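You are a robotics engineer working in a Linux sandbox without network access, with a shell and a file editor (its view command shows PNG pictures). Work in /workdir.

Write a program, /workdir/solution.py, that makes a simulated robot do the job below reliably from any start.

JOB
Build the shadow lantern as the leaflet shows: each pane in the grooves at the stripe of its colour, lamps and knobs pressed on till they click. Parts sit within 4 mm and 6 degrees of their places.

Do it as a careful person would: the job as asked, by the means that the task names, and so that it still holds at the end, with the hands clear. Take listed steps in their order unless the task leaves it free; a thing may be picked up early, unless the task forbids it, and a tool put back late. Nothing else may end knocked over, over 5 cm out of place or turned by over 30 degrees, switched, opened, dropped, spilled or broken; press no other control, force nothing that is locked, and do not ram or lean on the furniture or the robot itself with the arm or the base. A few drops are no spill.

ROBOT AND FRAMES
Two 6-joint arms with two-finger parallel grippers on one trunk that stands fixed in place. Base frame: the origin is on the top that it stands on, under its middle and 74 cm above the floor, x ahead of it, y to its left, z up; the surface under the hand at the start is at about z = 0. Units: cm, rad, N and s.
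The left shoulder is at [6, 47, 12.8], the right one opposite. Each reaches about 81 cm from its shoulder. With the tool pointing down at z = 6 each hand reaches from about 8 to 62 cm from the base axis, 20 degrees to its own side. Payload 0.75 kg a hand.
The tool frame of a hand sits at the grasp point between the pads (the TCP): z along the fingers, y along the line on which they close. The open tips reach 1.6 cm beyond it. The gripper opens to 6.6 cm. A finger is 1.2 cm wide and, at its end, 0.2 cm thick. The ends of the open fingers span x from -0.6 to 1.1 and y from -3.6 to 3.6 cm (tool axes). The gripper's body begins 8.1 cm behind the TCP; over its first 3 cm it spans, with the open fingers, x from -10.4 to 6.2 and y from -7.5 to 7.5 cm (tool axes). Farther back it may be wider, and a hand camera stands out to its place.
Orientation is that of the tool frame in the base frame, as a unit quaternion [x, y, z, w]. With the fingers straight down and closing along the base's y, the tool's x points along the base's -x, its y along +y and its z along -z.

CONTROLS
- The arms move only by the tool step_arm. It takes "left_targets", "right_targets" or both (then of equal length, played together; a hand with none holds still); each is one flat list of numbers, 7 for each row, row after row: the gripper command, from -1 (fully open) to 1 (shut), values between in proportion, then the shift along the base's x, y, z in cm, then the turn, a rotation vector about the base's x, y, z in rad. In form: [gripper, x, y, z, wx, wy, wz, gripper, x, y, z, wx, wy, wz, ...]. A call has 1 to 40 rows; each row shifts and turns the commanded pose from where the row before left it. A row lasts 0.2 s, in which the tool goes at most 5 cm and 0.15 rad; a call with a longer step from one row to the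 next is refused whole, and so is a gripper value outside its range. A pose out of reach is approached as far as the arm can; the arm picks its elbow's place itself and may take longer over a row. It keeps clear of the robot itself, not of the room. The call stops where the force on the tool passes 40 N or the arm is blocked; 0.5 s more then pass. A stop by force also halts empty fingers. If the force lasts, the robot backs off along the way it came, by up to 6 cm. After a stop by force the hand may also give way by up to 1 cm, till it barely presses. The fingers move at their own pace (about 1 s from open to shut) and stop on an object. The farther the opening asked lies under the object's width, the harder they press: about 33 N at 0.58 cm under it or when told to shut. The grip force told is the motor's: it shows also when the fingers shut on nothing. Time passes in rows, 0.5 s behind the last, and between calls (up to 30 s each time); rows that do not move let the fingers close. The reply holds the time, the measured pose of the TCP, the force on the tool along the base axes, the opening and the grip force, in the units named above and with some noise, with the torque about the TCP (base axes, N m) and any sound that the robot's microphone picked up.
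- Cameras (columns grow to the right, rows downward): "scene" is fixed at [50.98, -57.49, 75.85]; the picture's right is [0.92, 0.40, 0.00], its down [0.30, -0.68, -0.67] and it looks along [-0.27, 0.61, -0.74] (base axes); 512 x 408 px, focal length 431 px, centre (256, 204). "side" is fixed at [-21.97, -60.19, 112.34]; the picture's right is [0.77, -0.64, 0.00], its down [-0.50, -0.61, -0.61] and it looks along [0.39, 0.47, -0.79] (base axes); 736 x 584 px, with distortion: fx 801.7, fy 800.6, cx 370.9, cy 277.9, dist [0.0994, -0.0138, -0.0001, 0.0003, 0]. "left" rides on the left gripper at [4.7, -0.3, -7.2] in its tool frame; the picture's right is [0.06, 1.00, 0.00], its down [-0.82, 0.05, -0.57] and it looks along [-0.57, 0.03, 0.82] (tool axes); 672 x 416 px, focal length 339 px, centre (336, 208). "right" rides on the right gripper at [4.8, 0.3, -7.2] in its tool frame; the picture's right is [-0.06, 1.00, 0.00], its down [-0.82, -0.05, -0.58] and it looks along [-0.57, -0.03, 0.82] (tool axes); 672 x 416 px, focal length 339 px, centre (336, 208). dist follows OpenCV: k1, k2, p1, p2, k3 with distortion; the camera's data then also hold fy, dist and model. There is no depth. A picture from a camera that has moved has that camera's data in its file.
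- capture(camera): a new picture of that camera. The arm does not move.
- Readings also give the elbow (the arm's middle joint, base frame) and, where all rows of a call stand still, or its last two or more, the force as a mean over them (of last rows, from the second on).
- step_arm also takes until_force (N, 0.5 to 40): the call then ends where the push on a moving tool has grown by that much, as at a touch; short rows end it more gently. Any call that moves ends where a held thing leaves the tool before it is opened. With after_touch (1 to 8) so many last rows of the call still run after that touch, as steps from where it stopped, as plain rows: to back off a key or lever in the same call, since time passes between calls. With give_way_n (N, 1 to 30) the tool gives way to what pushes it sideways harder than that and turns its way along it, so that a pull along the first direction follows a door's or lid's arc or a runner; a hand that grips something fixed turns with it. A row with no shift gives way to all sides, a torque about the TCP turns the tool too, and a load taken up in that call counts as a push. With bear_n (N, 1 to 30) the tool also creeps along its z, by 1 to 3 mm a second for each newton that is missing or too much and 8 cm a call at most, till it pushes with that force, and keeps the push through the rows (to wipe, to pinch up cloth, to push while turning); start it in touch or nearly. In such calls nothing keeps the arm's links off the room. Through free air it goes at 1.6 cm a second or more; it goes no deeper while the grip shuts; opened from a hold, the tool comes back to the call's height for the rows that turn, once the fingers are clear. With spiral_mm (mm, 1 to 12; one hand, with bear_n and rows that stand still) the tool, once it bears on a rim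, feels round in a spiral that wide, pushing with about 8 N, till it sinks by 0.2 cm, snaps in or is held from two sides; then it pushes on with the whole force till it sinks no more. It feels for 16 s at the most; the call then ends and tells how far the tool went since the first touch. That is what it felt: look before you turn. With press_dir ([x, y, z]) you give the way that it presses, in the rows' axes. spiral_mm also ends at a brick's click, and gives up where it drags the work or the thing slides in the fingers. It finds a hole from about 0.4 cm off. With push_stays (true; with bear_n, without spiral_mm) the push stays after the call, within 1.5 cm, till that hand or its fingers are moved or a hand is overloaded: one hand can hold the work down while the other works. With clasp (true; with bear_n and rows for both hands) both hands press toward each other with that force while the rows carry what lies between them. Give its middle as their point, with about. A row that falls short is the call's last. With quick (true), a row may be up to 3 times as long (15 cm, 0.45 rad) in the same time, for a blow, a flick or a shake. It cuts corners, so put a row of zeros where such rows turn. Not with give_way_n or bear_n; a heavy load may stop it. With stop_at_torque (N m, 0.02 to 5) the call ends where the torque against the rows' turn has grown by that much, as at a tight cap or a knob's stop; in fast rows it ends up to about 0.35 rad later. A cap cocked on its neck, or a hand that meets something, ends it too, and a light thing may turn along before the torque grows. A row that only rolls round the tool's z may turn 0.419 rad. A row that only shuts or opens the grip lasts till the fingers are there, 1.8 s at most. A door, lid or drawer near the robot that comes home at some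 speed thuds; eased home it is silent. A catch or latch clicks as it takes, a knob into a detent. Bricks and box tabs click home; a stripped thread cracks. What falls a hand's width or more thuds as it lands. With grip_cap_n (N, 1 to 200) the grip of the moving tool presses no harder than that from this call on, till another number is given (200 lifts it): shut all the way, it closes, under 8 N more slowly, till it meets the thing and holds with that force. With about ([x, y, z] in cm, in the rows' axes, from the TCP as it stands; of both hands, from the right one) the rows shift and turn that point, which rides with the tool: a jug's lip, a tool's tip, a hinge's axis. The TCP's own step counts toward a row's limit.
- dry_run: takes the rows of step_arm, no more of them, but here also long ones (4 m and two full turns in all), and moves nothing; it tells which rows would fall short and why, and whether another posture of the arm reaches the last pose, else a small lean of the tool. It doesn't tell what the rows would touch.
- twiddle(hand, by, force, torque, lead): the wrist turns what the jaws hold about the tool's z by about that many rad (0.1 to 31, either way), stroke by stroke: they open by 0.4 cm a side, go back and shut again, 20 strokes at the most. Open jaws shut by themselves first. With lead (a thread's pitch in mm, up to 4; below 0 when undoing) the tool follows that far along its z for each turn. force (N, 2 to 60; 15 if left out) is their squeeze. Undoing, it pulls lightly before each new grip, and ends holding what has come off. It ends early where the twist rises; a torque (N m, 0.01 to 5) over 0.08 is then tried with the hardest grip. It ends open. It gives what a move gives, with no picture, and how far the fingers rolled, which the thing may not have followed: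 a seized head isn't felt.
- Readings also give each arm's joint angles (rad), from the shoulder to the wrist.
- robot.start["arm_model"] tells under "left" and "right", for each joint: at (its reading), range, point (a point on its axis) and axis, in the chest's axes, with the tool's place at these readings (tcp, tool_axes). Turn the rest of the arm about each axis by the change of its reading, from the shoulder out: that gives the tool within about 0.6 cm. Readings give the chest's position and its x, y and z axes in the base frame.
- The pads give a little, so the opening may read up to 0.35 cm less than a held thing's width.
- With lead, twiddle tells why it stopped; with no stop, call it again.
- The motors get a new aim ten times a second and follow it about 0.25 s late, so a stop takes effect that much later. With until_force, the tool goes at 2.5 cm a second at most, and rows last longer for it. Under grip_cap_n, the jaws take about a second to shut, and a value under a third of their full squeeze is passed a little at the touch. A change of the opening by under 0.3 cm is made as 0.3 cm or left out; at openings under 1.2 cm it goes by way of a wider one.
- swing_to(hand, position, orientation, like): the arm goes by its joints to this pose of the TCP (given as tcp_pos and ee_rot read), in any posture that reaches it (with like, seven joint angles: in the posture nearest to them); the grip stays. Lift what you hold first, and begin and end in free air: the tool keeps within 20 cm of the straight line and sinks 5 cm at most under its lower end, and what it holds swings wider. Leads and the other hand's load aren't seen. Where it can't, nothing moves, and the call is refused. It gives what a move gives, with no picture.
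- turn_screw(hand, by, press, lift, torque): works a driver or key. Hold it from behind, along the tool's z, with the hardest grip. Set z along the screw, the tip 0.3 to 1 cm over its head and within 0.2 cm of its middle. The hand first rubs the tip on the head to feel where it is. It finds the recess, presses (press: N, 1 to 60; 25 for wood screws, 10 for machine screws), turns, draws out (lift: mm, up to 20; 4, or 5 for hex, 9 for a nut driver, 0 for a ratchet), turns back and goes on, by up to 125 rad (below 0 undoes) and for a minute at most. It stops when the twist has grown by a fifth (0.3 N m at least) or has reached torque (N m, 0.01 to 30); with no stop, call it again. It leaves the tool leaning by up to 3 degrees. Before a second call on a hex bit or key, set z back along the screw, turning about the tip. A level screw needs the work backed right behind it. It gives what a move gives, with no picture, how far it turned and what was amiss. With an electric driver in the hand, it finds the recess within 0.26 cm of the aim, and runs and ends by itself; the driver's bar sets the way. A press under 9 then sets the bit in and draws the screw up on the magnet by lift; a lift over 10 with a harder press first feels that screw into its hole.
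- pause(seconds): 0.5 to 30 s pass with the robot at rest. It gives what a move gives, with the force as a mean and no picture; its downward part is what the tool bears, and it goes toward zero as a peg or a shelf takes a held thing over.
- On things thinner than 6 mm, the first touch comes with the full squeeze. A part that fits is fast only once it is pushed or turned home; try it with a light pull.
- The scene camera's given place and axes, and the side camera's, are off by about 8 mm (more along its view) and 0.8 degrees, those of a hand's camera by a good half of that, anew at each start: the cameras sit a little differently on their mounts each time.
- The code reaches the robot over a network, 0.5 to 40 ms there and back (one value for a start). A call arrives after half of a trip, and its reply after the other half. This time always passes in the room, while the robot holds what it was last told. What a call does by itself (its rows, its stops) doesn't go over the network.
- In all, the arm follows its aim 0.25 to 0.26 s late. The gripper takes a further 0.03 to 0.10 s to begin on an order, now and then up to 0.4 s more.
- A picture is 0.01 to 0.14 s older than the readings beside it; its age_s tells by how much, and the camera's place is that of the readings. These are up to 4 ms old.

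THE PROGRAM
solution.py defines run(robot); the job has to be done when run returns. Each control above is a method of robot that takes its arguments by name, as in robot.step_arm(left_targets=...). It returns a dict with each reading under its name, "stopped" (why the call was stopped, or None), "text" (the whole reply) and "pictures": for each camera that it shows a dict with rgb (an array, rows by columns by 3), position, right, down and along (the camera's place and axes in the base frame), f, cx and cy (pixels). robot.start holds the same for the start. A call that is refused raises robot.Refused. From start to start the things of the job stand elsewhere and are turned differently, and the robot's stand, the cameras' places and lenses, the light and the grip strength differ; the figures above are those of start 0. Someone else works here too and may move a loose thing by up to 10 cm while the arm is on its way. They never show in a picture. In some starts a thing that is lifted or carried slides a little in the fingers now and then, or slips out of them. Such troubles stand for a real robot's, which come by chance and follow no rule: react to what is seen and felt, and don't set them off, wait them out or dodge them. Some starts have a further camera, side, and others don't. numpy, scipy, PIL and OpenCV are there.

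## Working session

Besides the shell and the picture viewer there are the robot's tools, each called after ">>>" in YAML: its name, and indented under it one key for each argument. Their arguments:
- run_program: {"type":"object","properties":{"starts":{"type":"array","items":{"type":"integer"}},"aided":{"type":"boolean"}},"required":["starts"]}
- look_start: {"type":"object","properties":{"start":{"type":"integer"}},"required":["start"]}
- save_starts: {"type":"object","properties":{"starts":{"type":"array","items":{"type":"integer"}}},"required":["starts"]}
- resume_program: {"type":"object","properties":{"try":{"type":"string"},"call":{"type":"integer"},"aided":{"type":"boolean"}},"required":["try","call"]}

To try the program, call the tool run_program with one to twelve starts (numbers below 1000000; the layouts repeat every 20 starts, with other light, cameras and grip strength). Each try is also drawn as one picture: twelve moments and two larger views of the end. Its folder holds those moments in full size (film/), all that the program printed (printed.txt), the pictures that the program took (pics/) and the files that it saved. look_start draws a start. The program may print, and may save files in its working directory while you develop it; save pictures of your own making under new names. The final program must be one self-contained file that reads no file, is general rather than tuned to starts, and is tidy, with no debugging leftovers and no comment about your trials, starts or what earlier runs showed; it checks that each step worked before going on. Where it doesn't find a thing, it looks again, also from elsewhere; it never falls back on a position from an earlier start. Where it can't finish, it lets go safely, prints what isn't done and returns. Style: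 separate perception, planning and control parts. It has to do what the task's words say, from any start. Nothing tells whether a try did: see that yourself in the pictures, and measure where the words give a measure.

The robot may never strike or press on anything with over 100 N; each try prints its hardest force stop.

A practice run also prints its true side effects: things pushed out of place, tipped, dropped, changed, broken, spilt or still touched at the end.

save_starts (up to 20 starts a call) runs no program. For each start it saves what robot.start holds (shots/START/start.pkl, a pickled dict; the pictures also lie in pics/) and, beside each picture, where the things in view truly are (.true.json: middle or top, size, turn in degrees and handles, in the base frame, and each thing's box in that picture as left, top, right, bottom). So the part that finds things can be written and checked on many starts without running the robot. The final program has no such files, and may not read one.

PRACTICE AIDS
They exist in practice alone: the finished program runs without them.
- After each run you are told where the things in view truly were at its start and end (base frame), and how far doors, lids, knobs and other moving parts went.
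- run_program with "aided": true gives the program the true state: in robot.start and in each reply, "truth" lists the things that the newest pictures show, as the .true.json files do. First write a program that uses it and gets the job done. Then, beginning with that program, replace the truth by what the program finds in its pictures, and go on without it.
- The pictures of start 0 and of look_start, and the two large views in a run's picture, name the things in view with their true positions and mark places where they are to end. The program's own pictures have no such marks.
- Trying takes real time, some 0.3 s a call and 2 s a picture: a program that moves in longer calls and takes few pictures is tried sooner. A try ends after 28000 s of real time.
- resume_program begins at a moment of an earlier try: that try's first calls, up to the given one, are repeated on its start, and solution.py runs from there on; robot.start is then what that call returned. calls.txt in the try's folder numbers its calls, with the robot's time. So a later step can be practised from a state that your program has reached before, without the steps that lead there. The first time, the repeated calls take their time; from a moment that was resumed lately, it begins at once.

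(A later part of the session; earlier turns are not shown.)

```bash
cd /workdir; cat src/f_arm.py src/g_scene.py
```

```text
# ======================================================================================
# Kinematics: the arm as its motors read it, and as it truly stands
# ======================================================================================

SHOULDERS = {"left": np.array([6, 47, 12.8]), "right": np.array([6, -47, 12.8])}
UPPER_ARM, LOWER_ARM, HAND = np.array([5.955, 0, 30]), 30.0, 19.97
# The swing stops short, so that the right arm can always fold back past the cabinet.
JOINT_LOW = np.array([-2.9, -1.7, 0.5, -2.0, 0.25, -2.9])
JOINT_HIGH = np.array([1.78, 1.17, 2.8, 2.0, 2.1, 2.9])
LEEWAY = 0.14  # how far a move may go past the range that plans keep to
DOWN = np.diag([-1.0, 1.0, -1.0])
OPEN = 6.6

# How far each link may truly lie from its nominal place, shoulder to tool: cm, then rad.
LINK_ERRORS = np.array([[0.4, 0.3, 0.12, 0.004, 0.01, 0.02], [0.1, 0.05, 0.05, 0.002, 0.02, 0.002],
                        [0.15, 0.05, 0.1, 0.002, 0.025, 0.002], [0.1, 0.05, 0.1, 0.002, 0.003, 0.05],
                        [0.03, 0.03, 0.03, 0.002, 0.035, 0.002], [0.03, 0.03, 0.03, 0.002, 0.002, 0.04],
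                        [0.1, 0.05, 0.1, 0.004, 0.005, 0.002]])
MOUNT_ERROR = np.array([0.4, 0.4, 0.6, 0.008, 0.008, 0.008])
MOUNT_DEPTHS = np.outer(np.linspace(-2.4, 2.4, 7), np.eye(6)[2])
READING_ERROR = np.array([0.02, 0.02, 0.02, 0.0006, 0.0006, 0.0006])
POSE_NOISE, JOINT_NOISE = np.repeat([0.01, 0.001], 3), 0.00055
MIRROR = {"left": np.array([-1, 1, 1, -1, 1, -1]), "right": np.ones(6)}


def links(hand, q):
    return [rigid(None, SHOULDERS[hand]), rigid(rot_z(q[0])), rigid(rot_y(q[1]), rot_y(q[1]) @ UPPER_ARM),
            rigid(rot_y(q[2]), rot_y(q[2]) @ UP * LOWER_ARM), rigid(rot_z(q[3])), rigid(rot_y(q[4])),
            rigid(rot_z(q[5]), HAND * UP)]


def forward(hand, q):
    return np.linalg.multi_dot(links(hand, q))


def backward(hand, T):
    """The joint angles for a pose, with the elbow up; None where it is out of reach."""
    wrist = T[:3, 3] - HAND * T[:3, 2] - SHOULDERS[hand]
    upper, crook = np.linalg.norm(UPPER_ARM), np.arctan2(UPPER_ARM[0], UPPER_ARM[2])
    cosine = (wrist @ wrist - upper ** 2 - LOWER_ARM ** 2) / (2 * upper * LOWER_ARM)
    if abs(cosine) > 1:
        return None
    bend, swing = np.arccos(cosine), np.arctan2(wrist[1], wrist[0])
    pitch = (np.arctan2(np.hypot(*wrist[:2]), wrist[2]) - crook
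             - np.arctan2(LOWER_ARM * np.sin(bend), upper + LOWER_ARM * cosine))
    M = (rot_z(swing) @ rot_y(pitch + bend + crook)).T @ T[:3, :3]
    return np.array([swing, pitch, bend + crook, np.arctan2(M[1, 2], M[0, 2]), np.arccos(np.clip(M[2, 2], -1, 1)),
                     np.arctan2(M[2, 1], -M[2, 0])])


def within_range(q, leeway=0.0):
    return (q > JOINT_LOW - leeway).all() and (q < JOINT_HIGH + leeway).all()


def jacobian(hand, q, point):
    """The motion of a point on the tool (3 rows) and the tool's turn (3 rows) with each joint."""
    frames = list(itertools.accumulate(links(hand, q), np.matmul))
    axes = np.array([frame[:3, k] for frame, k in zip(frames, (2, 1, 1, 2, 1, 2))])
    return np.r_[np.cross(axes, point - np.array([frame[:3, 3] for frame in frames[:6]])).T, axes.T]


def read_pose(reply, hand):
    return rigid(Rotation.from_quat(reply[hand + "_ee_rot"]).as_matrix(), reply[hand + "_tcp_pos"])


def read_joints(reply, hand):
    """The joint angles that best suit both their own rounded readings and the tool's pose."""
    q = np.delete(reply[hand + "_joint angles"], 2) * MIRROR[hand]
    read, nominal = read_pose(reply, hand), forward(hand, q)
    miss = np.r_[read[:3, 3] - nominal[:3, 3], rotvec(read[:3, :3] @ nominal[:3, :3].T)] / POSE_NOISE
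    slope = jacobian(hand, q, nominal[:3, 3]) / POSE_NOISE[:, None]
    return q + np.linalg.solve(slope.T @ slope + np.eye(6) / JOINT_NOISE ** 2, slope.T @ miss)


def camera_pose(picture):
    axes = np.array([picture["right"], picture["down"], picture["along"]]).T
    return rigid(Rotation.from_matrix(axes).as_matrix(), picture["position"])


def tool_turn(azimuth, tilt):
    """The fingers lean from straight down toward the azimuth, with the camera behind them."""
    return rot_z(azimuth) @ rot_y(-tilt) @ DOWN


class Arm:
    """What is known of one arm: its readings, the errors of its links and its camera's mount."""

    def __init__(self, hand, belief, start):
        self.hand, self.belief = hand, belief
        self.errors = [belief.add(np.eye(4), deviations) for deviations in LINK_ERRORS]
        picture = start["pictures"][hand]
        self.lens = {key: picture[key] for key in ("f", "cx", "cy")}
        self.nominal_mount = inverse(read_pose(start, hand)) @ camera_pose(picture)
        self.mount = belief.add(self.nominal_mount, MOUNT_ERROR)
        self.jitters, self.noted, self.trail = [], None, []
        self.read(start)

    def read(self, reply):
        self.q = read_joints(reply, self.hand)
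        self.gap = reply[self.hand + "_finger_gap"]
        self.force = np.array(reply[self.hand + "_ft_force"])

    def chain(self, q=None):
        nominal = links(self.hand, self.q if q is None else q)
        return tuple(pose for link, error in zip(nominal, self.errors) for pose in (Pose(link), error))

    def stance(self):
        """The chain for the present readings, with their small error as an uncertain pose."""
        if self.noted is None or np.abs(self.q - self.noted[0]).max() > 0.0025:
            self.jitters.append(self.belief.add(np.eye(4), READING_ERROR))
            if len(self.jitters) > 6:
                self.belief.drop(self.jitters.pop(0))
            self.noted = self.q, self.chain() + (self.jitters[-1],)
        return self.noted[1]

    def pose(self, q=None):
        return composed(self.chain(q))

    def joints_for(self, T, leeway=0.0):
        """The readings at which the tool truly has this pose; None where it cannot."""
        nominal = shifted(T, 2 * unit(SHOULDERS[self.hand] - T[:3, 3]))
        for _ in range(3):
            q = backward(self.hand, nominal)
            if q is None:
                return None
            nominal = T @ inverse(self.pose(q)) @ nominal
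        q = backward(self.hand, nominal)
        return q if q is not None and within_range(q, leeway) else None

    def items(self, chain, own_view):
        fingers = [Item(shape, chain + (Pose(upright(y=side * self.gap / 2)),), False, 0.12, self)
                   for side, shape in FINGERS.items()]
        return fingers if own_view else fingers + [Item(PALM, chain, False, 0.3), Item(FOREARM, chain[:8], False, 0.3)]


# ======================================================================================
# Perception 4: the scene, and finding things in it
# ======================================================================================

AREAS = {"base": ((10, 42), (-14, 10)), "right": ((7, 47), (-48, -8)), "left": ((7, 47), (-2, 42))}
STRIPES = np.array(list(itertools.product((-6.18, 6.18), np.linspace(-3, 3, 7), [DECK + 0.12])))
PANE_MARGINS = np.array(list(itertools.product((-0.26, 0.26), (-1.3, -0.7, 0, 0.7, 1.3), (8.4, 8.8, 9.2))))
SLIDE = np.array([0.3, 0.02, 0.4, 0.004, 0.06, 0.004])  # how far a part may slide between the pads
SWINGS = np.outer(np.linspace(-0.8, 0.8, 9), np.eye(6)[4])
SEEN = 0.55  # the share of a thing's edges that must be found for it to count as seen


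def convincing(sightings):
    """Whether sightings, each a share of found edge points and their count, together show a thing."""
    count = sum(points for _, points in sightings)
    return count >= 30 and sum(share * points for share, points in sightings) >= SEEN * count


class Thing:
    """Something that stands on the table, sits on another thing or is held by an arm."""

    def __init__(self, kind):
        self.kind, self.parent, self.pose, self.offset = kind, None, None, None

    @property
    def held(self):
        return isinstance(self.parent, Arm)

    def chain(self, stances=None):
        if self.held:
            above = stances[self.parent] if stances else self.parent.chain()
        else:
            above = self.parent.chain(stances) if self.parent else ()
        return above + (self.pose, self.offset)

    @property
    def T(self):
        return composed(self.chain())

    @property
    def shape(self):
        if self.held and self.kind.soft:
            return self.kind.shape.squashed((self.parent.gap + D["sg"]) / self.kind.width)
        return self.kind.shape

    @property
    def on_parent(self):
        return self.pose.T @ self.offset.T

    @property
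    def middle(self):
        corners = self.kind.shape.corners
        return apply(self.T, (corners.min(0) + corners.max(0)) / 2)

    def hull(self):
        return self.kind.shape.hull.at(self.T)


class Scene:
    """All that is known of the arms and the things."""

    def __init__(self, robot):
        self.robot, self.belief = robot, Belief()
        self.arms = {hand: Arm(hand, self.belief, robot.start) for hand in SHOULDERS}
        self.things, self.base, self.surveyed, self.depth = [], None, False, 36

    def other(self, arm):
        return next(other for other in self.arms.values() if other is not arm)

    def on(self, parent):
        return [thing for thing in self.things if thing.parent is parent]

    def put(self, thing, T, deviations, parent=None, offset=np.eye(4)):
        """Enters a thing at an uncertain pose on its parent, followed by a fixed offset."""
        self.belief.drop(thing.pose)
        thing.parent, thing.pose, thing.offset = parent, self.belief.add(T, deviations), Pose(offset)
        if thing not in self.things:
            self.things.append(thing)
        return thing

    def forget(self, thing):
        for child in self.on(thing):
            self.forget(child)
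        self.belief.drop(thing.pose)
        self.things.remove(thing)

    def photograph(self, arm):
        picture = self.robot.capture(camera=arm.hand)["pictures"][arm.hand]
        arm.q = backward(arm.hand, camera_pose(picture) @ inverse(arm.nominal_mount))
        return self._shot(picture, arm, {each: each.stance() for each in self.arms.values()})

    def imagine(self, arm, q):
        """The shot, without a picture, that an arm would take in some posture."""
        other = self.other(arm)
        return self._shot(arm.lens, arm, {arm: arm.chain(q), other: other.stance()})

    def _shot(self, picture, arm, stances):
        shot = Shot(picture, stances[arm] + (arm.mount,))
        shot.arm, shot.stances = arm, stances
        shot.bodies = [item for each, chain in stances.items() for item in each.items(chain, each is arm)]
        return shot

    def stage(self, shots, subjects):
        """Fills the shots with all that is known; the subjects (things, or an arm for its fingers) are fitted."""
        for shot in shots:
            shot.items = shot.bodies + [Item(t.shape, t.chain(shot.stances), owner=t) for t in self.things]
            for item in shot.items:
                item.fitted = item.owner in subjects

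    def study(self, shots, subjects, method=Fit):
        """Corrects the belief by the subjects that are seen. Gives each one's share of found edges and their count."""
        subjects, found = list(subjects), {}
        while subjects:
            self.stage(shots, subjects)
            fit = method(self.belief, shots)
            found.update({subject: fit.share(subject) for subject in subjects})
            doubtful = [subject for subject in subjects if found[subject][1] and found[subject][0] < SEEN]
            if not doubtful:
                self.belief.accept(fit)
                break
            subjects.remove(min(doubtful, key=found.get))
        return found

    def regain(self, part, shots):
        """Looks for a held part that may have swung far round between the pads."""
        T, cov = part.pose.T, self.belief.cov.copy()
        self.belief.loosen(part.pose, SLIDE)
        self.stage(shots, [part])
        fit = search_from(part.pose, SWINGS, self.belief, shots)
        print("      regain", np.round(fit.share(part), 2), twist_between(T, part.pose.T))  # DBG
        if fit.share(part)[0] >= SEEN + 0.15:
            self.belief.accept(fit)
            return fit.share(part)
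        part.pose.T = part.pose.mean = T
        self.belief.cov = cov
        return 0.0, 0

    def vacant(self, hull, allowed=0.3):
        return all(hull.distance(thing.hull(), 1) > -allowed for thing in self.things)

    def find(self, kind, shots, area, count=1, slack=0.5, rest=None):
        """Looks for free things of a kind, as the kit comes or in another resting pose; enters the sure ones."""
        self.stage(shots, ())
        doubt = spread(slack, *((0.06, 0.3) if rest is None else (0.25, 3)), 4 * slack * bool(kind.period))
        rest, found = upright(z=kind.rest) if rest is None else rest, []
        pitch = 0.3 if np.ptp(kind.shape.corners, axis=0).max() < 4 else 0.45
        for x, y, yaw, _ in sweep(shots, kind.shape, rest, kind.period, area, pitch):
            if len(found) < count and self.vacant(kind.shape.hull.at(upright(x, y, 0, yaw) @ rest)):
                thing = self.put(Thing(kind), upright(x, y, 0, yaw), doubt, None, rest)
                share, points = self.study(shots, [thing], search)[thing]
                print("   ", kind.name, np.round([x, y], 1), round(_, 2), round(share, 2), points)  # DBG
                if share >= SEEN and points >= 12:
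                    found.append(thing)
                else:
                    self.forget(thing)
        return found

    def relocate(self, thing, shots, reach):
        """Looks near its last place for a thing that was moved or fell, with all that is on it; says if found."""
        family, level = [thing] + self.on(thing), upright(z=TRAY / 2)
        shape = Shape.joined([(thing.shape, np.eye(4))] + [(part.shape, part.on_parent) for part in family[1:]])
        ways = [(level, 2 * np.pi if family[1:] else thing.kind.period)]
        if thing.kind.pinches and thing.kind.width < shape.corners[:, 2].max():
            ways.append((level @ thing.kind.lying, 2 * np.pi))
        area = [(middle - reach, middle + reach) for middle in thing.middle[:2]]
        self.things = [other for other in self.things if other not in family]
        matches = []
        for rest, period in ways:
            for double in self.find(Kind(thing.kind.name, shape, thing.kind.hand, period, 0), shots, area, rest=rest):
                share, points = self.study(shots, [double])[double]
                matches.append((share, double.pose.T, rest))
                self.forget(double)
        self.things += family
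        if matches:
            _, T, rest = max(matches, key=lambda match: match[0])
            self.put(thing, T, spread(0.3, 0.15, 1.5, 2), None, rest)
            self.study(shots, family)
        return bool(matches)

    def find_stand(self, stand, shots, area):
        """Looks for a stand and enters it with the parts in its slots."""
        holder = next(iter(self.find(stand.filled(), shots, area)), None)
        if holder:
            holder.kind = stand
            parts = [self.put(Thing(stand.kinds[0]), slot, spread(0.06, 0.04, 1, 1), holder) for slot in stand.slots]
            if len(stand.kinds) > 1:
                parts.sort(key=lambda part: self.yellowness(part, PANE_MARGINS, shots))
                print("      ", [round(self.yellowness(part, PANE_MARGINS, shots), 2) for part in parts])  # DBG
                for part in parts[len(parts) // 2:]:
                    part.kind = stand.kinds[1]
            found = self.study(shots, parts)
            print("      ", [(p.kind.name, np.round(v, 2)) for p, v in found.items()])  # DBG
        return holder

    def find_base(self, shots):
        """Looks for the base and makes sure that its yellow stripes lie along its x."""
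        self.base = base = next(iter(self.find(BASE, shots, AREAS["base"], slack=1.0)), None)
        if base: print("    stripes", self.yellowness(base, STRIPES, shots), self.yellowness(base, STRIPES[:, [1, 0, 2]], shots))  # DBG
        if base and self.yellowness(base, STRIPES, shots) < self.yellowness(base, STRIPES[:, [1, 0, 2]], shots):
            self.put(base, base.T @ upright(yaw=np.pi / 2), spread(1.0, 0.06, 0.3, 4))
            self.study(shots, [base])
        return base

    def yellowness(self, thing, points, shots):
        """How yellow rather than red a thing looks behind these points just off its surface."""
        self.stage(shots, ())
        values = []
        for shot in shots:
            shot.freeze()
            seen = apply(inverse(shot.T) @ thing.T, points)
            pixels = shot.pixels(seen)
            values += list((sample(shot.log, pixels[None])[0] @ (-1, 1, 0))[shot.inside(pixels) & ~shot.hidden(seen)])
        return np.median(values or [0])
```

```bash
cd /workdir; cat src/h_planning.py src/i_drive.py
```

```text
# ======================================================================================
# Planning: free space, routes, viewpoints and grasps
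# ======================================================================================

PINCH = np.array([0.35, 0, 1.0])  # the middle of the pads in the tool's frame
ROOM = 1.6                        # the gap kept on the way
HUBS = ((25, 22, 28, 0.9), (30, 35, 27, 0.4), (24, 8, 33, 1.1), (22, 25, 38, 0.9))  # x, y, z, azimuth, left arm
TRUNK = Solid(list(itertools.product((-5.5, 5.5), (-5.5, 5.5), (0, 12))))
MAST = Solid([(x + lean, y, z) for x, y in itertools.product((-3.5, 3.5), repeat=2) for lean, z in ((0, 12), (-19, 70))])
CABINET = Solid(list(itertools.product((12.5, 90), (-100, -56.5), (0, 90))))  # past the table's right end
UNSEEN = Solid(list(itertools.product((8, 50), (-48, 42), (0, 16))))


def table_solid(level):
    return Solid(list(itertools.product((-60, 120), (-120, 120), (-20, level))))


def leaflet_solid(foot):
    """The leaflet leans back from just behind the parts."""
    return Solid([(x, y, z) for y in (-45, 45) for x, z in ((foot, 0), (foot + 14.4, 32), (foot + 30, 32), (foot + 30, 0))])


def finger_hull(gap):
    return Hull.joined([shape.hull.at(upright(y=side * gap / 2)) for side, shape in FINGERS.items()])


class Space:
    """The room that one arm has among the things and the other arm, as they are now."""

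    def __init__(self, scene, arm, without=(), alone=False):
        self.arm, other = arm, scene.other(arm)
        standing = [thing for thing in scene.things if not thing.held and thing not in without]
        level = np.clip(min([TRAY] + [thing.hull().low[:, 2].min() + 0.05 for thing in without]), 0, TRAY)
        furniture = [table_solid(level), TRUNK, MAST, CABINET, leaflet_solid(scene.depth + 2)] + [UNSEEN] * (not scene.surveyed)
        self.fixed = Hull.joined([Hull.of(furniture)] + [thing.hull() for thing in standing])
        self.hand = self._loaded(scene, arm)
        self.other = None if alone else self._body(other, self._loaded(scene, other), other.q)

    @staticmethod
    def _loaded(scene, arm):
        return Hull.joined([finger_hull(arm.gap), PALM.hull] + [t.kind.shape.hull.at(t.on_parent) for t in scene.on(arm)])

    @staticmethod
    def _body(arm, hand, q):
        chain = arm.chain(q)
        return Hull.joined([hand.at(composed(chain)), FOREARM.hull.at(composed(chain[:8])), ELBOW.hull.at(composed(chain[:6]))])

    def clearance(self, q, hand=None, limit=ROOM):
        body = self._body(self.arm, hand or self.hand, q)
        gap = body.distance(self.fixed, limit)
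        return gap if self.other is None else min(gap, body.distance(self.other, limit + 2) - 2)

    def _detours(self, q):
        T = self.arm.pose(q)
        inward = unit((SHOULDERS[self.arm.hand] - T[:3, 3]) * (1, 1, 0))
        steps = ((4, 0), (9, 0), (15, 3), (4, 8), (12, 12), (20, 16))
        return [self.arm.joints_for(shifted(T, rise * UP + back * inward)) for rise, back in steps]

    def _waypoints(self, start, goal):
        """Batches of postures to pass through: first drawn back from both ends, then ever more scattered."""
        side, chance = np.sign(SHOULDERS[self.arm.hand][1]), np.random.default_rng(0)
        hubs = [rigid(tool_turn(-side * azimuth, 0.4), (x, side * y, z)) for x, y, z, azimuth in HUBS]
        yield self._detours(start) + self._detours(goal) + [self.arm.joints_for(T) for T in hubs] + self.arm.trail[-8:]
        yield [end + (side * swing, 0, -lift, 0, 0, 0) for end in (start, goal) for swing in (0, 0.25, 0.5, 0.75) for lift in (0.2, 0.45, 0.7)]
        for scale in (0.1, 0.2):
            yield [end + scale * chance.normal((0, -0.5, -0.5, 0, 0, 0)) for end in (start, goal) for _ in range(16)]

    def route(self, goal):
        """Postures that lead to the goal with room to spare, by the cheapest way that proves free, if any."""
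        nodes = [self.arm.q, goal]
        ends = [(self.arm.pose(q)[:3, 3], self.clearance(q)) for q in nodes]

        def roomy(q):
            tool = self.arm.pose(q)[:3, 3]
            return self.clearance(q) > min(ROOM, *(gap + 0.2 * np.linalg.norm(tool - end) for end, gap in ends)) - 0.1

        @lru_cache(None)
        def length(i, j):
            return stride(self.arm.hand, nodes[i], nodes[j])

        @lru_cache(None)
        def free(i, j):
            count = int(length(i, j) / 1.2) + 1
            coarse_first = sorted(range(1, count), key=lambda k: -(k & -k))
            return all(roomy(nodes[i] + (nodes[j] - nodes[i]) * k / count) for k in coarse_first)

        for batch in self._waypoints(*nodes):
            nodes += [q for q in batch if q is not None and within_range(q) and roomy(q)]
            queue, reached = [(0.0, 0.0, (0,))], set()
            while queue:
                _, cost, way = heapq.heappop(queue)
                if way[-1] in reached or len(way) > 1 and not free(*way[-2:]):
                    continue
                if way[-1] == 1:
                    return [nodes[k] for k in way[1:]]
                reached.add(way[-1])
                for k in set(range(len(nodes))) - reached:
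                    further = cost + 4 + length(way[-1], k)
                    heapq.heappush(queue, (further + length(k, 1), further, way + (k,)))
        return None


def stride(hand, a, b):
    """How far the tool goes between two postures, with a turn counted at the hand's length."""
    step = twist_between(forward(hand, a), forward(hand, b))
    return max(np.linalg.norm(step[:3]), 28 * np.linalg.norm(step[3:]), 25 * np.abs(b - a).max())


def bearing(arm, point):
    x, y, _ = point - SHOULDERS[arm.hand]
    return np.arctan2(y, x)


def viewpoint(arm, target, swing, tilt, distance):
    """The posture that shows the target over the fingertips; swing and tilt are in degrees."""
    R = tool_turn(bearing(arm, target) + swing * DEG, tilt * DEG)
    eye = target - distance * R @ rot_y(-22 * DEG) @ UP
    return arm.joints_for(rigid(R, eye - R @ arm.mount.T[:3, 3]))


@dataclass
class Plan:
    arm: Arm
    part: Thing
    turn: float       # about the part's axis: the side from which it is taken
    pinch: np.ndarray  # the pads' middle and the tool's axes, in the part's frame so turned
    seat: np.ndarray   # on the base, turned to suit the arm
    cost: float
    origin: np.ndarray = None  # the tool's pose where it took the part

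    def grasp(self):
        return self.part.T @ upright(yaw=self.turn) @ self.pinch @ rigid(None, -PINCH)


def backed(T, distance):
    """A tool pose drawn back and up."""
    return shifted(T, distance * unit(UP - 1.5 * T[:3, 2]))


def effort(space, fingers, poses):
    """How awkward these tool poses are: near things, near the end of the reach, or with a twisted wrist."""
    cost = 0
    for T in poses:
        q = space.arm.joints_for(T)
        if q is None:
            return np.inf
        tight, roomy = fingers.at(T).distance(space.fixed, 1.3), space.clearance(q, PALM.hull, 2.2)
        if tight < 0.1 or roomy < 0.7:
            return np.inf
        cost = max(cost, 1.5 * (1.3 - tight) ** 2 + (2.2 - roomy) ** 2 + 6 * max(0, 1 - q[2]) ** 2
                   + 6 * max(0, 0.6 - q[4]) ** 2 + 0.4 * q[3] ** 2 + 0.05 * q[5] ** 2)
    return cost


def plans_for(scene, arm, parts, seat, retreat):
    """The grasps of one arm that serve both where a part is and at the seat; a retreat makes them shallower."""
    kind = parts[0].kind
    turns = np.arange(0, 6.28, kind.period or 20 * DEG)
    spaces = {part: Space(scene, arm, [part], alone=True) for part in parts}
    wide, narrow = finger_hull(kind.opening), finger_hull(kind.release)
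    for (rank, (x, y, z, azimuth)), tilt in itertools.product(enumerate(kind.pinches), range(0, 61, 5)):
        pinch = rigid(tool_turn(azimuth, tilt * DEG), (x, y, z)) @ upright(z=-retreat)
        holds = [upright(yaw=turn) @ pinch @ rigid(None, -PINCH) for turn in turns]
        placing = [effort(spaces[parts[0]], narrow, [shifted(T, kind.clear * UP), T, backed(T, 2), backed(T, 5)])
                   for T in scene.base.T @ seat @ holds]
        for part in parts if np.isfinite(min(placing)) else ():
            taking = [effort(spaces[part], wide, [T, backed(T, 3), backed(T, 6), shifted(T, kind.lift * UP)])
                      for T in part.T @ holds]
            cost = min(placing) + min(taking) + (tilt / 45) ** 2 + 0.05 * rank + 0.7 * (arm.hand != kind.hand)
            if np.isfinite(cost):
                yield Plan(arm, part, turns[np.argmin(taking)], pinch, seat @ upright(yaw=turns[np.argmin(placing)]), cost)


def plan_move(scene, parts, seat):
    for retreat in (0, 0.25, 0.45):
        plans = [plan for arm in scene.arms.values() for plan in plans_for(scene, arm, parts, seat, retreat)]
        if plans:
            return min(plans, key=lambda plan: plan.cost)
    raise Setback(f"no grasp of the {parts[0].kind.name} suits its seat")


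def hosts_of(scene, kind, seat):
    """The seated parts that guide a part to its seat."""
    return [thing for thing in scene.on(scene.base)
            if thing.kind is kind.host and np.linalg.norm((thing.on_parent - seat)[:2, 3]) < kind.span + 1.5]


def mouth(scene, plan):
    """The pose in which the part begins to go in, allowing for the lean of what guides it."""
    kind, T = plan.part.kind, shifted(plan.seat, plan.part.kind.entry * UP)
    hosts = hosts_of(scene, kind, plan.seat)
    if hosts:
        tops = np.array([apply(host.on_parent, (T[2, 3] + kind.tip - host.on_parent[2, 3]) * UP) for host in hosts]) @ (1, 1j, 0)
        nominal = np.array([nearest_seat(host) for host in hosts]) @ (1, 1j, 0)
        twist = np.angle(np.vdot(nominal - nominal.mean(), tops) + 1e-6)
        T = rigid(rot_z(twist) @ T[:3, :3], (tops.mean().real, tops.mean().imag, T[2, 3]))
    return scene.base.T @ T


def nearest_seat(thing):
    seats = [seat[:3, 3] for step in LEAFLET for kind, seat in step if kind is thing.kind]
    return min(seats, key=lambda seat: np.linalg.norm(seat - thing.on_parent[:3, 3]))


def misgiving(scene, plan, information=None):
    """How unsure it is where a held part is against its seat, in cm, now or after some new information."""
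    chain = plan.part.chain({plan.arm: plan.arm.stance()})
    cov = scene.belief.cov if information is None else scene.belief.informed(information)
    motions = [plan.part.kind.gauge[:5] @ scene.belief.sensitivity(host.chain(), chain)
               for host in hosts_of(scene, plan.part.kind, plan.seat) or [scene.base]]
    return np.sqrt(np.mean([np.trace(motion @ cov @ motion.T) for motion in motions]))


def ranked_views(scene, plan, subjects):
    """Postures of the other arm, each with the misgiving that its camera would leave; the best first."""
    observer, kind, belief = scene.other(plan.arm), plan.part.kind, scene.belief
    space, target = Space(scene, observer), apply(plan.part.T, kind.tip * UP)
    views = []
    for swing, tilt, distance in itertools.product(range(-90, 91, 18), (10, 30, 48), (17, 24)):
        postures = (viewpoint(observer, target, swing, tilt, distance + kind.span / 2 + more) for more in (0, 3))
        q = next((q for q in postures if q is not None and space.clearance(q) >= ROOM), None)
        if q is None:
            continue
        shot = scene.imagine(observer, q)
        scene.stage([shot], subjects)
        information = np.zeros_like(belief.cov)
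        for contour in contours_of([shot], gap=7):
            link = belief.sensitivity(shot.chain, contour.item.chain)
            information += link.T @ contour.evidence(np.full(len(contour), 0.8))[0] @ link
        views.append((misgiving(scene, plan, information), q))
    return sorted(views, key=lambda view: view[0])


# ======================================================================================
# Control 1: moving soft, sticky joints
# ======================================================================================

class Setback(Exception):
    """A step did not go as planned; it may be tried again."""


def eased(count):
    return (1 - np.cos(np.pi * np.arange(1, count + 1) / count)) / 2


class Drive:
    """Commands one arm. A joint rests at its command less a sag and less a drag against its last motion."""

    SAG = np.array([0, -8, 15, 0, -22, 0]) * 1e-3
    DRAG = np.array([3, 10, 8, 3, 3.5, 2]) * 1e-3
    SCATTER = np.array([1.5, 2, 2.5, 2.5, 3, 3]) * 1e-3
    DRIFT = np.array([0.008, 0.025, 0.025, 0.012, 0.02, 0.012])  # of the sag, with the arm's travel
    STIFFNESS = np.array([100, 265, 290, 55, 110, 20]) * 100.0   # N cm / rad

    def __init__(self, robot, arm, arms, start):
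        self.robot, self.arm, self.arms, self.hand = robot, arm, arms, arm.hand
        self.aim = rigid(DOWN, start[arm.hand + "_tcp_pos"])
        self.sag, self.drag = self.SAG.copy(), self.DRAG.copy()
        self.doubt = np.tile(np.diag([0.01, 0.003]) ** 2, (6, 1, 1))
        self.grip, self.sounds = -1.0, []

    def send(self, commands, **options):
        """Plays joint commands, one for each row."""
        for first in range(0, len(commands), 40):
            rows, aims = [], [self.aim] + [forward(self.hand, c) for c in commands[first:first + 40]]
            for a, b in zip(aims, aims[1:]):
                rows += [self.grip, *(b[:3, 3] - a[:3, 3]), *rotvec(b[:3, :3] @ a[:3, :3].T)]
            self._call(rows, **options)
            self.aim = aims[-1]

    def _call(self, rows, **options):
        try:
            reply = self.robot.step_arm(**{self.hand + "_targets": [float(x) for x in rows]}, **options)
        except self.robot.Refused as refusal:
            raise Setback(f"a move of the {self.hand} arm was refused ({refusal})") from refusal
        for arm in self.arms:
            arm.read(reply)
        self.sounds += [line for line in reply["text"].splitlines() if line.startswith("heard")]
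        if extra(reply): print("      text", extra(reply))  # DBG
        if reply["stopped"] or "out of reach" in reply["text"]:
            self.aim = forward(self.hand, self.arm.q)
            self.doubt[:, 0, 0] += 0.005 ** 2
            raise Setback(f"the {self.hand} arm was stopped ({reply['stopped']})")

    def _play(self, legs, free, slack=True):
        """Plays legs of postures. A free move touches nothing; with slack it ends with the joints unloaded."""
        start = last = self.arm.q
        commands, ways = [], np.zeros(6)
        for leg in legs:
            steps = np.diff([last, *leg], axis=0)
            for posture, step in zip(leg, steps):
                ways = np.where(np.abs(steps).sum(0) > 0.0015, np.sign(step), ways)
                commands.append(posture + self.sag + self.drag * ways)
            last = leg[-1]
        self.send(commands + commands[-1:] + [last + self.sag] * slack)
        if free:
            self._learn(last - self.arm.q, ways, np.abs(last - start).max())

    def _learn(self, shortfall, ways, travel):
        """A Kalman update of each joint's sag and drag."""
        self.doubt[:, 0, 0] += (0.0009 + self.DRIFT * travel) ** 2
        self.doubt[:, 1, 1] += (0.0002 + 0.001 * travel) ** 2
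        slope = np.c_[np.ones(6), ways]
        link = np.einsum("jab,jb->ja", self.doubt, slope)
        gain = link / ((link * slope).sum(1) + self.SCATTER ** 2 + (self.drag * (ways == 0)) ** 2)[:, None]
        self.sag += gain[:, 0] * shortfall
        self.drag = np.clip(self.drag + gain[:, 1] * shortfall, 0.001, 0.018)
        self.doubt -= gain[:, :, None] * link[:, None]

    def follow(self, path, pace=3.5):
        """Goes from posture to posture through free air, at most pace cm a row."""
        self._play([a + eased(int(1.5 * stride(self.hand, a, b) / pace) + 2)[:, None] * (b - a)
                    for a, b in zip([self.arm.q, *path], path)], True)

    def line(self, *poses, pace=1.0, free=True, slack=True):
        """Takes the tool straight from pose to pose."""
        legs = []
        for a, b in zip([self.arm.pose(), *poses], poses):
            twist = twist_between(a, b)
            count = int(1.5 * max(np.linalg.norm(twist[:3]), 20 * np.linalg.norm(twist[3:])) / pace) + 2
            legs.append([self.arm.joints_for(nudged(a, twist * share), LEEWAY) for share in eased(count)])
            if any(q is None for q in legs[-1]):
                raise Setback(f"a straight move is beyond the {self.hand} arm's reach")
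        self._play(legs, free, slack)

    def push(self, posture, point, force):
        """Bears down at a point on the tool, with each joint commanded just so far that it keeps the posture."""
        torques = -force * jacobian(self.hand, posture, point)[2]
        self._ramp(posture + self.sag + torques / self.STIFFNESS)

    def relax(self):
        self._ramp(self.arm.q + self.sag)

    def _ramp(self, command):
        start = backward(self.hand, self.aim)
        self.send([*(start + eased(4)[:, None] * (command - start)), command])

    def fingers(self, gap, squeeze=200):
        self.grip = float(np.clip(1 - 2 * gap / OPEN, -1, 1))
        self._call([self.grip, 0, 0, 0, 0, 0, 0], grip_cap_n=squeeze)
```

```bash
cd /workdir; cat src/j_survey.py src/k_builder.py
```

```text
# ======================================================================================
# Control 2: looking around
# ======================================================================================

# Viewpoints as (swing, tilt, distance); the swing is outward for positive values.
BASE_VIEWS = [(0, 5, 34), (50, 22, 37), (-35, 8, 34), (80, 5, 33), (0, 25, 38), (25, 12, 35)]
TRAY_VIEWS = {"right": [((20, -24, 2), 20, 5, 32), ((30, -32, 2), -45, 10, 33), ((35, -22, 4), 45, 10, 32), ((26, -22, 2), -50, 10, 33)],
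              "left": [((22, 26, 2), 0, 5, 32), ((24, 16, 2), 45, 10, 33), ((37, 20, 4), 45, 15, 34), ((34, 18, 3), -30, 10, 33)]}
CLOSE_VIEWS = [(25, 15, 27), (-25, 15, 27), (0, 30, 32), (50, 30, 32)]
REST_VIEWS = [(0, 28, 43), (20, 25, 43), (0, 20, 45), (40, 20, 45)]
PARKED = np.array([0.3, -0.7, 2.0, 0, 1.3, 0])
STANDS = (PANE_RACK, POST_RACK, SPINDLE_BLOCK)
LOOSE = {DRUM: 1, FRAME: 1, WHEEL: 1, LAMP: 2, KNOB: 4}


class Surveyor:
    """Moves the cameras about to find the base and the parts."""

    def __init__(self, robot):
        self.scene = Scene(robot)
        arms = list(self.scene.arms.values())
        self.drives = {arm: Drive(robot, arm, arms, robot.start) for arm in arms}

    def try_going(self, arm, q):
        """Takes an arm to a posture if there is a free way; says whether there was one."""
        path = Space(self.scene, arm).route(q)
        if path and np.abs(q - arm.q).max() > 0.01:
            arm.trail += [arm.q, *path[:-1]]
            self.drives[arm].follow(path)
        if not path: print("  no way", arm.hand, arm.q, q)  # DBG
        return bool(path)

    def go(self, arm, q):
        if not self.try_going(arm, q):
            raise Setback(f"the {arm.hand} arm has no free way")

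    def face(self, arm, target, views):
        """Brings the camera to the first of these viewpoints that is free; says whether there was one."""
        space, outward = Space(self.scene, arm), -np.sign(SHOULDERS[arm.hand][1])
        for swing, tilt, distance in views:
            q = viewpoint(arm, np.array(target, float), outward * swing, tilt, distance)
            if q is not None and space.clearance(q) >= ROOM and self.try_going(arm, q):
                return True
        return False

    def site(self):
        base = self.scene.base
        return base.middle if base else np.append(np.mean(AREAS["base"], 1), DECK)

    def rest(self, arm):
        """Draws an arm back to its own side, from where it overlooks the base."""
        if not self.face(arm, self.site(), REST_VIEWS):
            raise Setback(f"the {arm.hand} arm cannot draw back")

    def park(self, arm):
        """Draws an arm so far out that the other one can work on its side."""
        self.go(arm, PARKED * (np.sign(-SHOULDERS[arm.hand][1]), 1, 1, 1, 1, 1))

    def sight(self, arm, thing):
        """The share of a thing's edges that the camera finds about where it was, and their count."""
        scene = self.scene
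        root = thing.parent or thing
        group = [root] + scene.on(root) if root is not scene.base else list(dict.fromkeys([root, thing] + scene.on(thing)))
        scene.belief.loosen(root.pose, spread(0.15, 0.03, 0.2, 0.6))
        for member in group[1:] if root is not scene.base else ():
            scene.belief.loosen(member.pose, spread(0.03, 0.02, 0.4, 0.4))
        found = scene.study([scene.photograph(arm)], group, search)
        print("  spot", arm.hand, thing.kind.name, [np.round(v, 2).tolist() for v in found.values()], thing.middle)  # DBG
        return found[thing]

    def inspect(self, arms, thing, *sightings):
        """Looks for a thing at its known place from one side after another, till all sightings together are sure."""
        for arm, view in itertools.product(arms, CLOSE_VIEWS):
            if not convincing(sightings) and self.face(arm, thing.middle, [view]):
                sightings += (self.sight(arm, thing),)
        return convincing(sightings)

    def nearer_first(self, thing):
        return sorted(self.drives, key=lambda arm: np.linalg.norm(thing.middle - SHOULDERS[arm.hand]))

    def seek(self, thing, arms):
        """Searches ever wider around its last place for a thing that is no longer there."""
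        scene, place = self.scene, thing.middle * (1, 1, 0)
        scene.surveyed = False
        try:
            for reach, arm in itertools.product((12, 20), arms):
                way = heading(bearing(arm, place))
                shots = [scene.photograph(arm) for swing, tilt in ((25, 8), (-25, 18)) for step in (-0.6, 0, 0.6)
                         if self.face(arm, place + step * reach * way, [(swing, tilt, 35), (0, tilt + 10, 40)])]
                self.rest(arm)
                if shots and scene.relocate(thing, shots, reach):
                    return True
            return False
        finally:
            scene.surveyed = True

    def calibrate(self, arm):
        """Learns the arm's errors from the base and the fingers as its camera sees them."""
        scene, sightings, method = self.scene, 0, partial(search_from, arm.mount, MOUNT_DEPTHS)
        for view in BASE_VIEWS:
            if sightings < 3 and self.face(arm, self.site(), [view]):
                shots = [scene.photograph(arm)]
                found = scene.study(shots, [arm], method)  # DBG
                print(arm.hand, "fingers", np.round(found[arm], 2), twist_between(arm.nominal_mount, arm.mount.T))  # DBG
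                if found[arm][0] >= SEEN:  # ALT if scene.study(shots, [arm], method)[arm][0] >= SEEN:
                    method = Fit
                if scene.base is None:
                    sightings += scene.find_base(shots) is not None
                else:
                    found = scene.study(shots, [scene.base], search)[scene.base]
                    print(arm.hand, "base", np.round(found, 2))  # DBG
                    sightings += found[0] >= SEEN
        if sightings < 2:
            raise Setback(f"the {arm.hand} camera does not find the base")

    def missing(self, arm):
        kinds = [thing.kind for thing in self.scene.things]
        wanted = {**dict.fromkeys(STANDS, 1), **LOOSE}
        return {kind: n - kinds.count(kind) for kind, n in wanted.items() if kind.hand == arm.hand and n > kinds.count(kind)}

    def scan(self, arm):
        """Looks over the arm's side, again from elsewhere while something is missing."""
        for turn in (0, 30, -25):
            if not self.missing(arm):
                break
            shots = [self.scene.photograph(arm) for target, swing, tilt, distance in TRAY_VIEWS[arm.hand]
                     if self.face(arm, target, [(swing + turn, tilt, distance), (turn, 5, distance + 2)])]
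            for kind, count in self.missing(arm).items():
                if kind in STANDS:
                    self.scene.find_stand(kind, shots, AREAS[arm.hand])
                else:
                    self.scene.find(kind, shots, AREAS[arm.hand], count)

    def survey(self):
        scene = self.scene
        for hand in ("right", "left"):
            arm = scene.arms[hand]
            self.rest(scene.other(arm))
            self.calibrate(arm)
            self.scan(arm)
        scene.surveyed = True
        scene.depth = max(thing.hull().high[:, 0].max() for thing in scene.things)


# ======================================================================================
# Control 3: taking a part and seating it
# ======================================================================================

PECKS = 16


class Fitter(Surveyor):
    """Carries out a plan, step by step; a step that fails raises a Setback."""

    def reach(self, arm, *poses):
        """The posture for the first of these poses that is within reach."""
        postures = (arm.joints_for(T, leeway) for leeway in (0, LEEWAY) for T in poses)
        q = next((q for q in postures if q is not None), None)
        if q is None:
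            raise Setback(f"a pose is beyond the {arm.hand} arm's reach")
        return q

    def make_room(self, plan):
        """Takes the idle arm out of the way; the working one goes first where it hems that one in."""
        idle = self.scene.other(plan.arm)
        withdraw = self.park if idle is self.nearer_first(plan.part)[0] else self.rest
        try:
            withdraw(idle)
        except Setback:
            self.rest(plan.arm)
            withdraw(idle)
        if idle.gap < OPEN - 0.3:
            self.drives[idle].fingers(OPEN)

    def gripping(self, plan):
        kind = plan.part.kind
        return max(0.1, 0.6 * kind.width - 0.2) < plan.arm.gap < kind.width + 0.35

    def take(self, plan):
        scene, arm, part, kind = self.scene, plan.arm, plan.part, plan.part.kind
        drive = self.drives[arm]
        self.go(arm, self.reach(arm, backed(plan.grasp(), 6)))
        drive.fingers(kind.opening)
        if self.sight(arm, part)[0] < SEEN:
            if not self.inspect([arm], part):
                raise Setback(f"the {kind.name} is not where it was")
            self.go(arm, self.reach(arm, backed(plan.grasp(), 6)))
        drive.line(backed(plan.grasp(), 2.5))
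        drive.line(plan.grasp(), pace=0.8)
        print("  grasp error", twist_between(plan.grasp(), arm.pose()), end="")  # DBG
        drive.fingers(0, kind.squeeze)
        print("  gap", arm.gap, "error", twist_between(plan.grasp(), arm.pose()))  # DBG
        if not self.gripping(plan):
            raise Setback(f"the fingers missed the {kind.name}")
        plan.origin = arm.pose()
        slip = inverse(plan.origin) @ plan.grasp() @ rigid(None, PINCH)
        slip = rigid(rot_y(rotvec(slip[:3, :3])[1]), slip[:3, 3] * (1, 0, 1))
        scene.put(part, slip, kind.grip_doubt, arm, inverse(plan.pinch))
        drive.line(shifted(plan.origin, kind.lift * UP), free=False)

    def held_at(self, plan, rise):
        """The tool's pose with the part that far over the mouth of its seat."""
        return shifted(mouth(self.scene, plan), rise * UP) @ inverse(plan.part.on_parent)

    def depth(self, plan):
        tip = plan.part.kind.tip * UP
        return (apply(mouth(self.scene, plan), tip) - apply(plan.part.T, tip))[2]

    def subjects(self, plan):
        return [plan.part, self.scene.base] + hosts_of(self.scene, plan.part.kind, plan.seat)

    def look(self, plan, arm, subjects=None):
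        """Measures the held part, which may have slid, and what it goes onto; gives those that were seen."""
        scene, part = self.scene, plan.part
        if not self.gripping(plan):
            raise Setback(f"the {part.kind.name} has left the fingers")
        shots = [scene.photograph(arm)]
        found = scene.study(shots, subjects or self.subjects(plan), partial(search_with_jump, part.pose, SLIDE))
        if found[part][0] < SEEN and found[part][1] > 60:
            found[part] = scene.regain(part, shots)
        print("  look", arm.hand, [np.round(v, 2).tolist() for v in found.values()], "doubt %.3f" % misgiving(scene, plan), "grip", twist_between(rigid(None, PINCH), part.pose.T), "off", self.off(plan))  # DBG
        return {subject for subject, (share, points) in found.items() if share >= SEEN}

    def bring(self, plan):
        scene, arm, kind = self.scene, plan.arm, plan.part.kind
        share, points = self.sight(scene.other(arm), scene.base)
        if points > 80 and share < SEEN:
            raise Setback("the base is not where it was")
        self.go(arm, self.reach(arm, *(self.held_at(plan, kind.clear - kind.entry + more) for more in (0.5, 0, -0.4))))
        scene.belief.loosen(plan.part.pose, 0.5 * kind.grip_doubt)
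        scene.belief.loosen(scene.base.pose, spread(0.05, 0, 0, 0.3))
        self.look(plan, arm)
        self.drives[arm].line(self.held_at(plan, kind.perch))

    def observe(self, plan):
        """Measures the held part against its seat with both hands' cameras, from as many sides as help."""
        scene, observer = self.scene, self.scene.other(plan.arm)
        seen = self.look(plan, plan.arm)
        for count in range(3):
            doubt = misgiving(scene, plan)
            if count and doubt < 0.03:
                break
            views = [q for hope, q in ranked_views(scene, plan, self.subjects(plan)) if hope < 0.85 * doubt or not count]
            if not any(self.try_going(observer, q) for q in views[:6]):
                break
            seen |= self.look(plan, observer)
        if plan.part not in seen or len(seen) < 2:
            raise Setback(f"the {plan.part.kind.name} is not seen over its seat")

    def look_again(self, plan):
        """Measures anew after a touch, which may have shifted the held part, its hosts and the base."""
        scene = self.scene
        scene.belief.loosen(plan.part.pose, plan.part.kind.grip_doubt * (0.5, 0.2, 0.5, 0.4, 0.8, 0.4))
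        scene.belief.loosen(scene.base.pose, spread(0.04, 0, 0, 0.25))
        for host in self.subjects(plan)[2:]:
            scene.belief.loosen(host.pose, spread(0.015, 0, 0.2, 0.7))
        if plan.part not in self.look(plan, plan.arm) | self.look(plan, scene.other(plan.arm)):
            raise Setback(f"the {plan.part.kind.name} is no longer seen in the fingers")

    def hover(self, plan, offset, rise=0.35, within=0.1):
        """Brings the part down to a spot over the mouth of its seat, again till it comes to rest there."""
        high, low = (shifted(self.held_at(plan, rise + more), offset) for more in (0.55, 0))
        tip = apply(plan.part.on_parent, plan.part.kind.tip * UP)
        for count in range(5):
            self.drives[plan.arm].line(*[high] * int(-self.depth(plan) < rise + 0.35), low, pace=0.5, slack=False)
            miss = apply(plan.arm.pose(), tip) - apply(low, tip)
            print("    hover", (10 * miss).round(1), end="")  # DBG
            if np.linalg.norm(miss * (1, 1, 0.4)) < within + 0.02 * count:
                break
        print()  # DBG

    def caught(self, plan):
        """Whether the held part has swung round, as a wide one does unfelt where one side of it is held up."""
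        before = plan.part.pose.T
        return plan.part not in self.look(plan, plan.arm) or abs(twist_between(before, plan.part.pose.T)[4]) > 0.04

    def sink(self, plan, offset):
        """Lowers the part in short steps till something bears it; gives how far it then is over its seat."""
        arm, entry, borne = plan.arm, plan.part.kind.entry, False
        depth, unladen = self.depth(plan), arm.force[2]
        while not borne and depth < entry:
            goal = min(max(0.22, depth + np.clip(0.6 * depth, 0.3, 1.5)), entry + 0.25)
            self.drives[arm].line(shifted(self.held_at(plan, -goal), offset), pace=0.5, free=False, slack=False)
            step, depth = goal - depth, self.depth(plan)
            borne = goal - depth > 0.65 * step or goal - depth > 0.12 and arm.force[2] > unladen + 3.5
            print("      sink %.2f" % goal, self.off(plan), "F", arm.force)  # DBG
            if plan.part.kind.span > 3 and goal - step < 0.5 <= depth and self.caught(plan):
                return entry
        return entry - depth

    def insert(self, plan):
        """Pecks in a widening pattern till the part goes down to its seat, with a fresh look now and then."""
        kind, drive = plan.part.kind, self.drives[plan.arm]
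        if kind.perch > 2:
            self.hover(plan, np.zeros(3), kind.perch - 0.4, 0.18)
        for count in range(PECKS):
            if count and count % (2 if kind.lever > 3 else 3) == 0:
                drive.line(self.held_at(plan, 1.0), pace=0.5)
                self.look_again(plan)
            offset = 0.045 * np.sqrt(max(0, count - 1)) * heading(2.4 * count)
            print("   peck", count, (10 * offset[:2]).round(1), end="")  # DBG
            self.hover(plan, offset)
            left = self.sink(plan, offset)
            if kind.home < left < kind.entry - 0.35:
                drive.relax()
                self.look_again(plan)
                left = self.sink(plan, 0 * offset)
            if left < kind.home:
                return
        raise Setback(f"the {kind.name} does not find its seat")

    def press(self, plan):
        """Pushes harder and harder till the part clicks."""
        arm, drive, posture = plan.arm, self.drives[plan.arm], plan.arm.q
        foot = (forward(arm.hand, posture) @ plan.part.on_parent)[:3, 3]
        for force in range(10, plan.part.kind.press + 1, 5):
            drive.push(posture, foot, force)
            print("    push", force, self.off(plan), "F", arm.force)  # DBG
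            if any(word in sound for sound in drive.sounds for word in ("snap", "click")):
                return
        raise Setback(f"the {plan.part.kind.name} does not click")

    def let_go(self, plan):
        drive = self.drives[plan.arm]
        drive.relax()
        drive.fingers(plan.part.kind.release)

    def back_off(self, arm):
        tool = arm.pose()
        self.drives[arm].line(backed(tool, 2), pace=0.6)
        self.drives[arm].line(backed(tool, 5))

    def seat(self, plan):
        """Brings the held part to its seat and leaves it there."""
        kind = plan.part.kind
        self.bring(plan)
        self.observe(plan)
        mark(self, plan, "over")  # DBG
        self.drives[plan.arm].sounds.clear()
        self.insert(plan)
        if kind.press:
            self.press(plan)
        self.let_go(plan)
        self.scene.put(plan.part, plan.seat, spread(0.05, 0.15, 0.4, 2 * bool(kind.period)), self.scene.base)
        self.back_off(plan.arm)

    def confirm(self, plan):
        """Checks with both cameras that the part sits where it should; one that has clicked need not show."""
        scene, part = self.scene, plan.part
        scene.belief.loosen(scene.base.pose, spread(0.1, 0, 0, 0.6))
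        sighting = scene.study([scene.photograph(arm) for arm in self.drives], self.subjects(plan), search)[part]
        print("  confirm", np.round(sighting, 2), twist_between(plan.seat, part.on_parent))  # DBG
        if not part.kind.press and not self.inspect([plan.arm, scene.other(plan.arm)], part, sighting):
            raise Setback(f"the {part.kind.name} is not seen at its seat")
        miss = twist_between(plan.seat, part.on_parent)
        if np.linalg.norm(miss[:3]) > 0.35 or lean_of(part.on_parent) > 5 * DEG:
            raise Setback(f"the {part.kind.name} does not sit right")
        mark(self, plan, "done")  # DBG

    def off(self, plan):  # DBG
        tip, M, T = plan.part.kind.tip * UP, mouth(self.scene, plan), plan.part.T  # DBG
        return np.r_[10 * (apply(T, tip) - apply(M, tip)), 1000 * rotvec(T[:3, :3] @ M[:3, :3].T)].round(1)  # DBG
```

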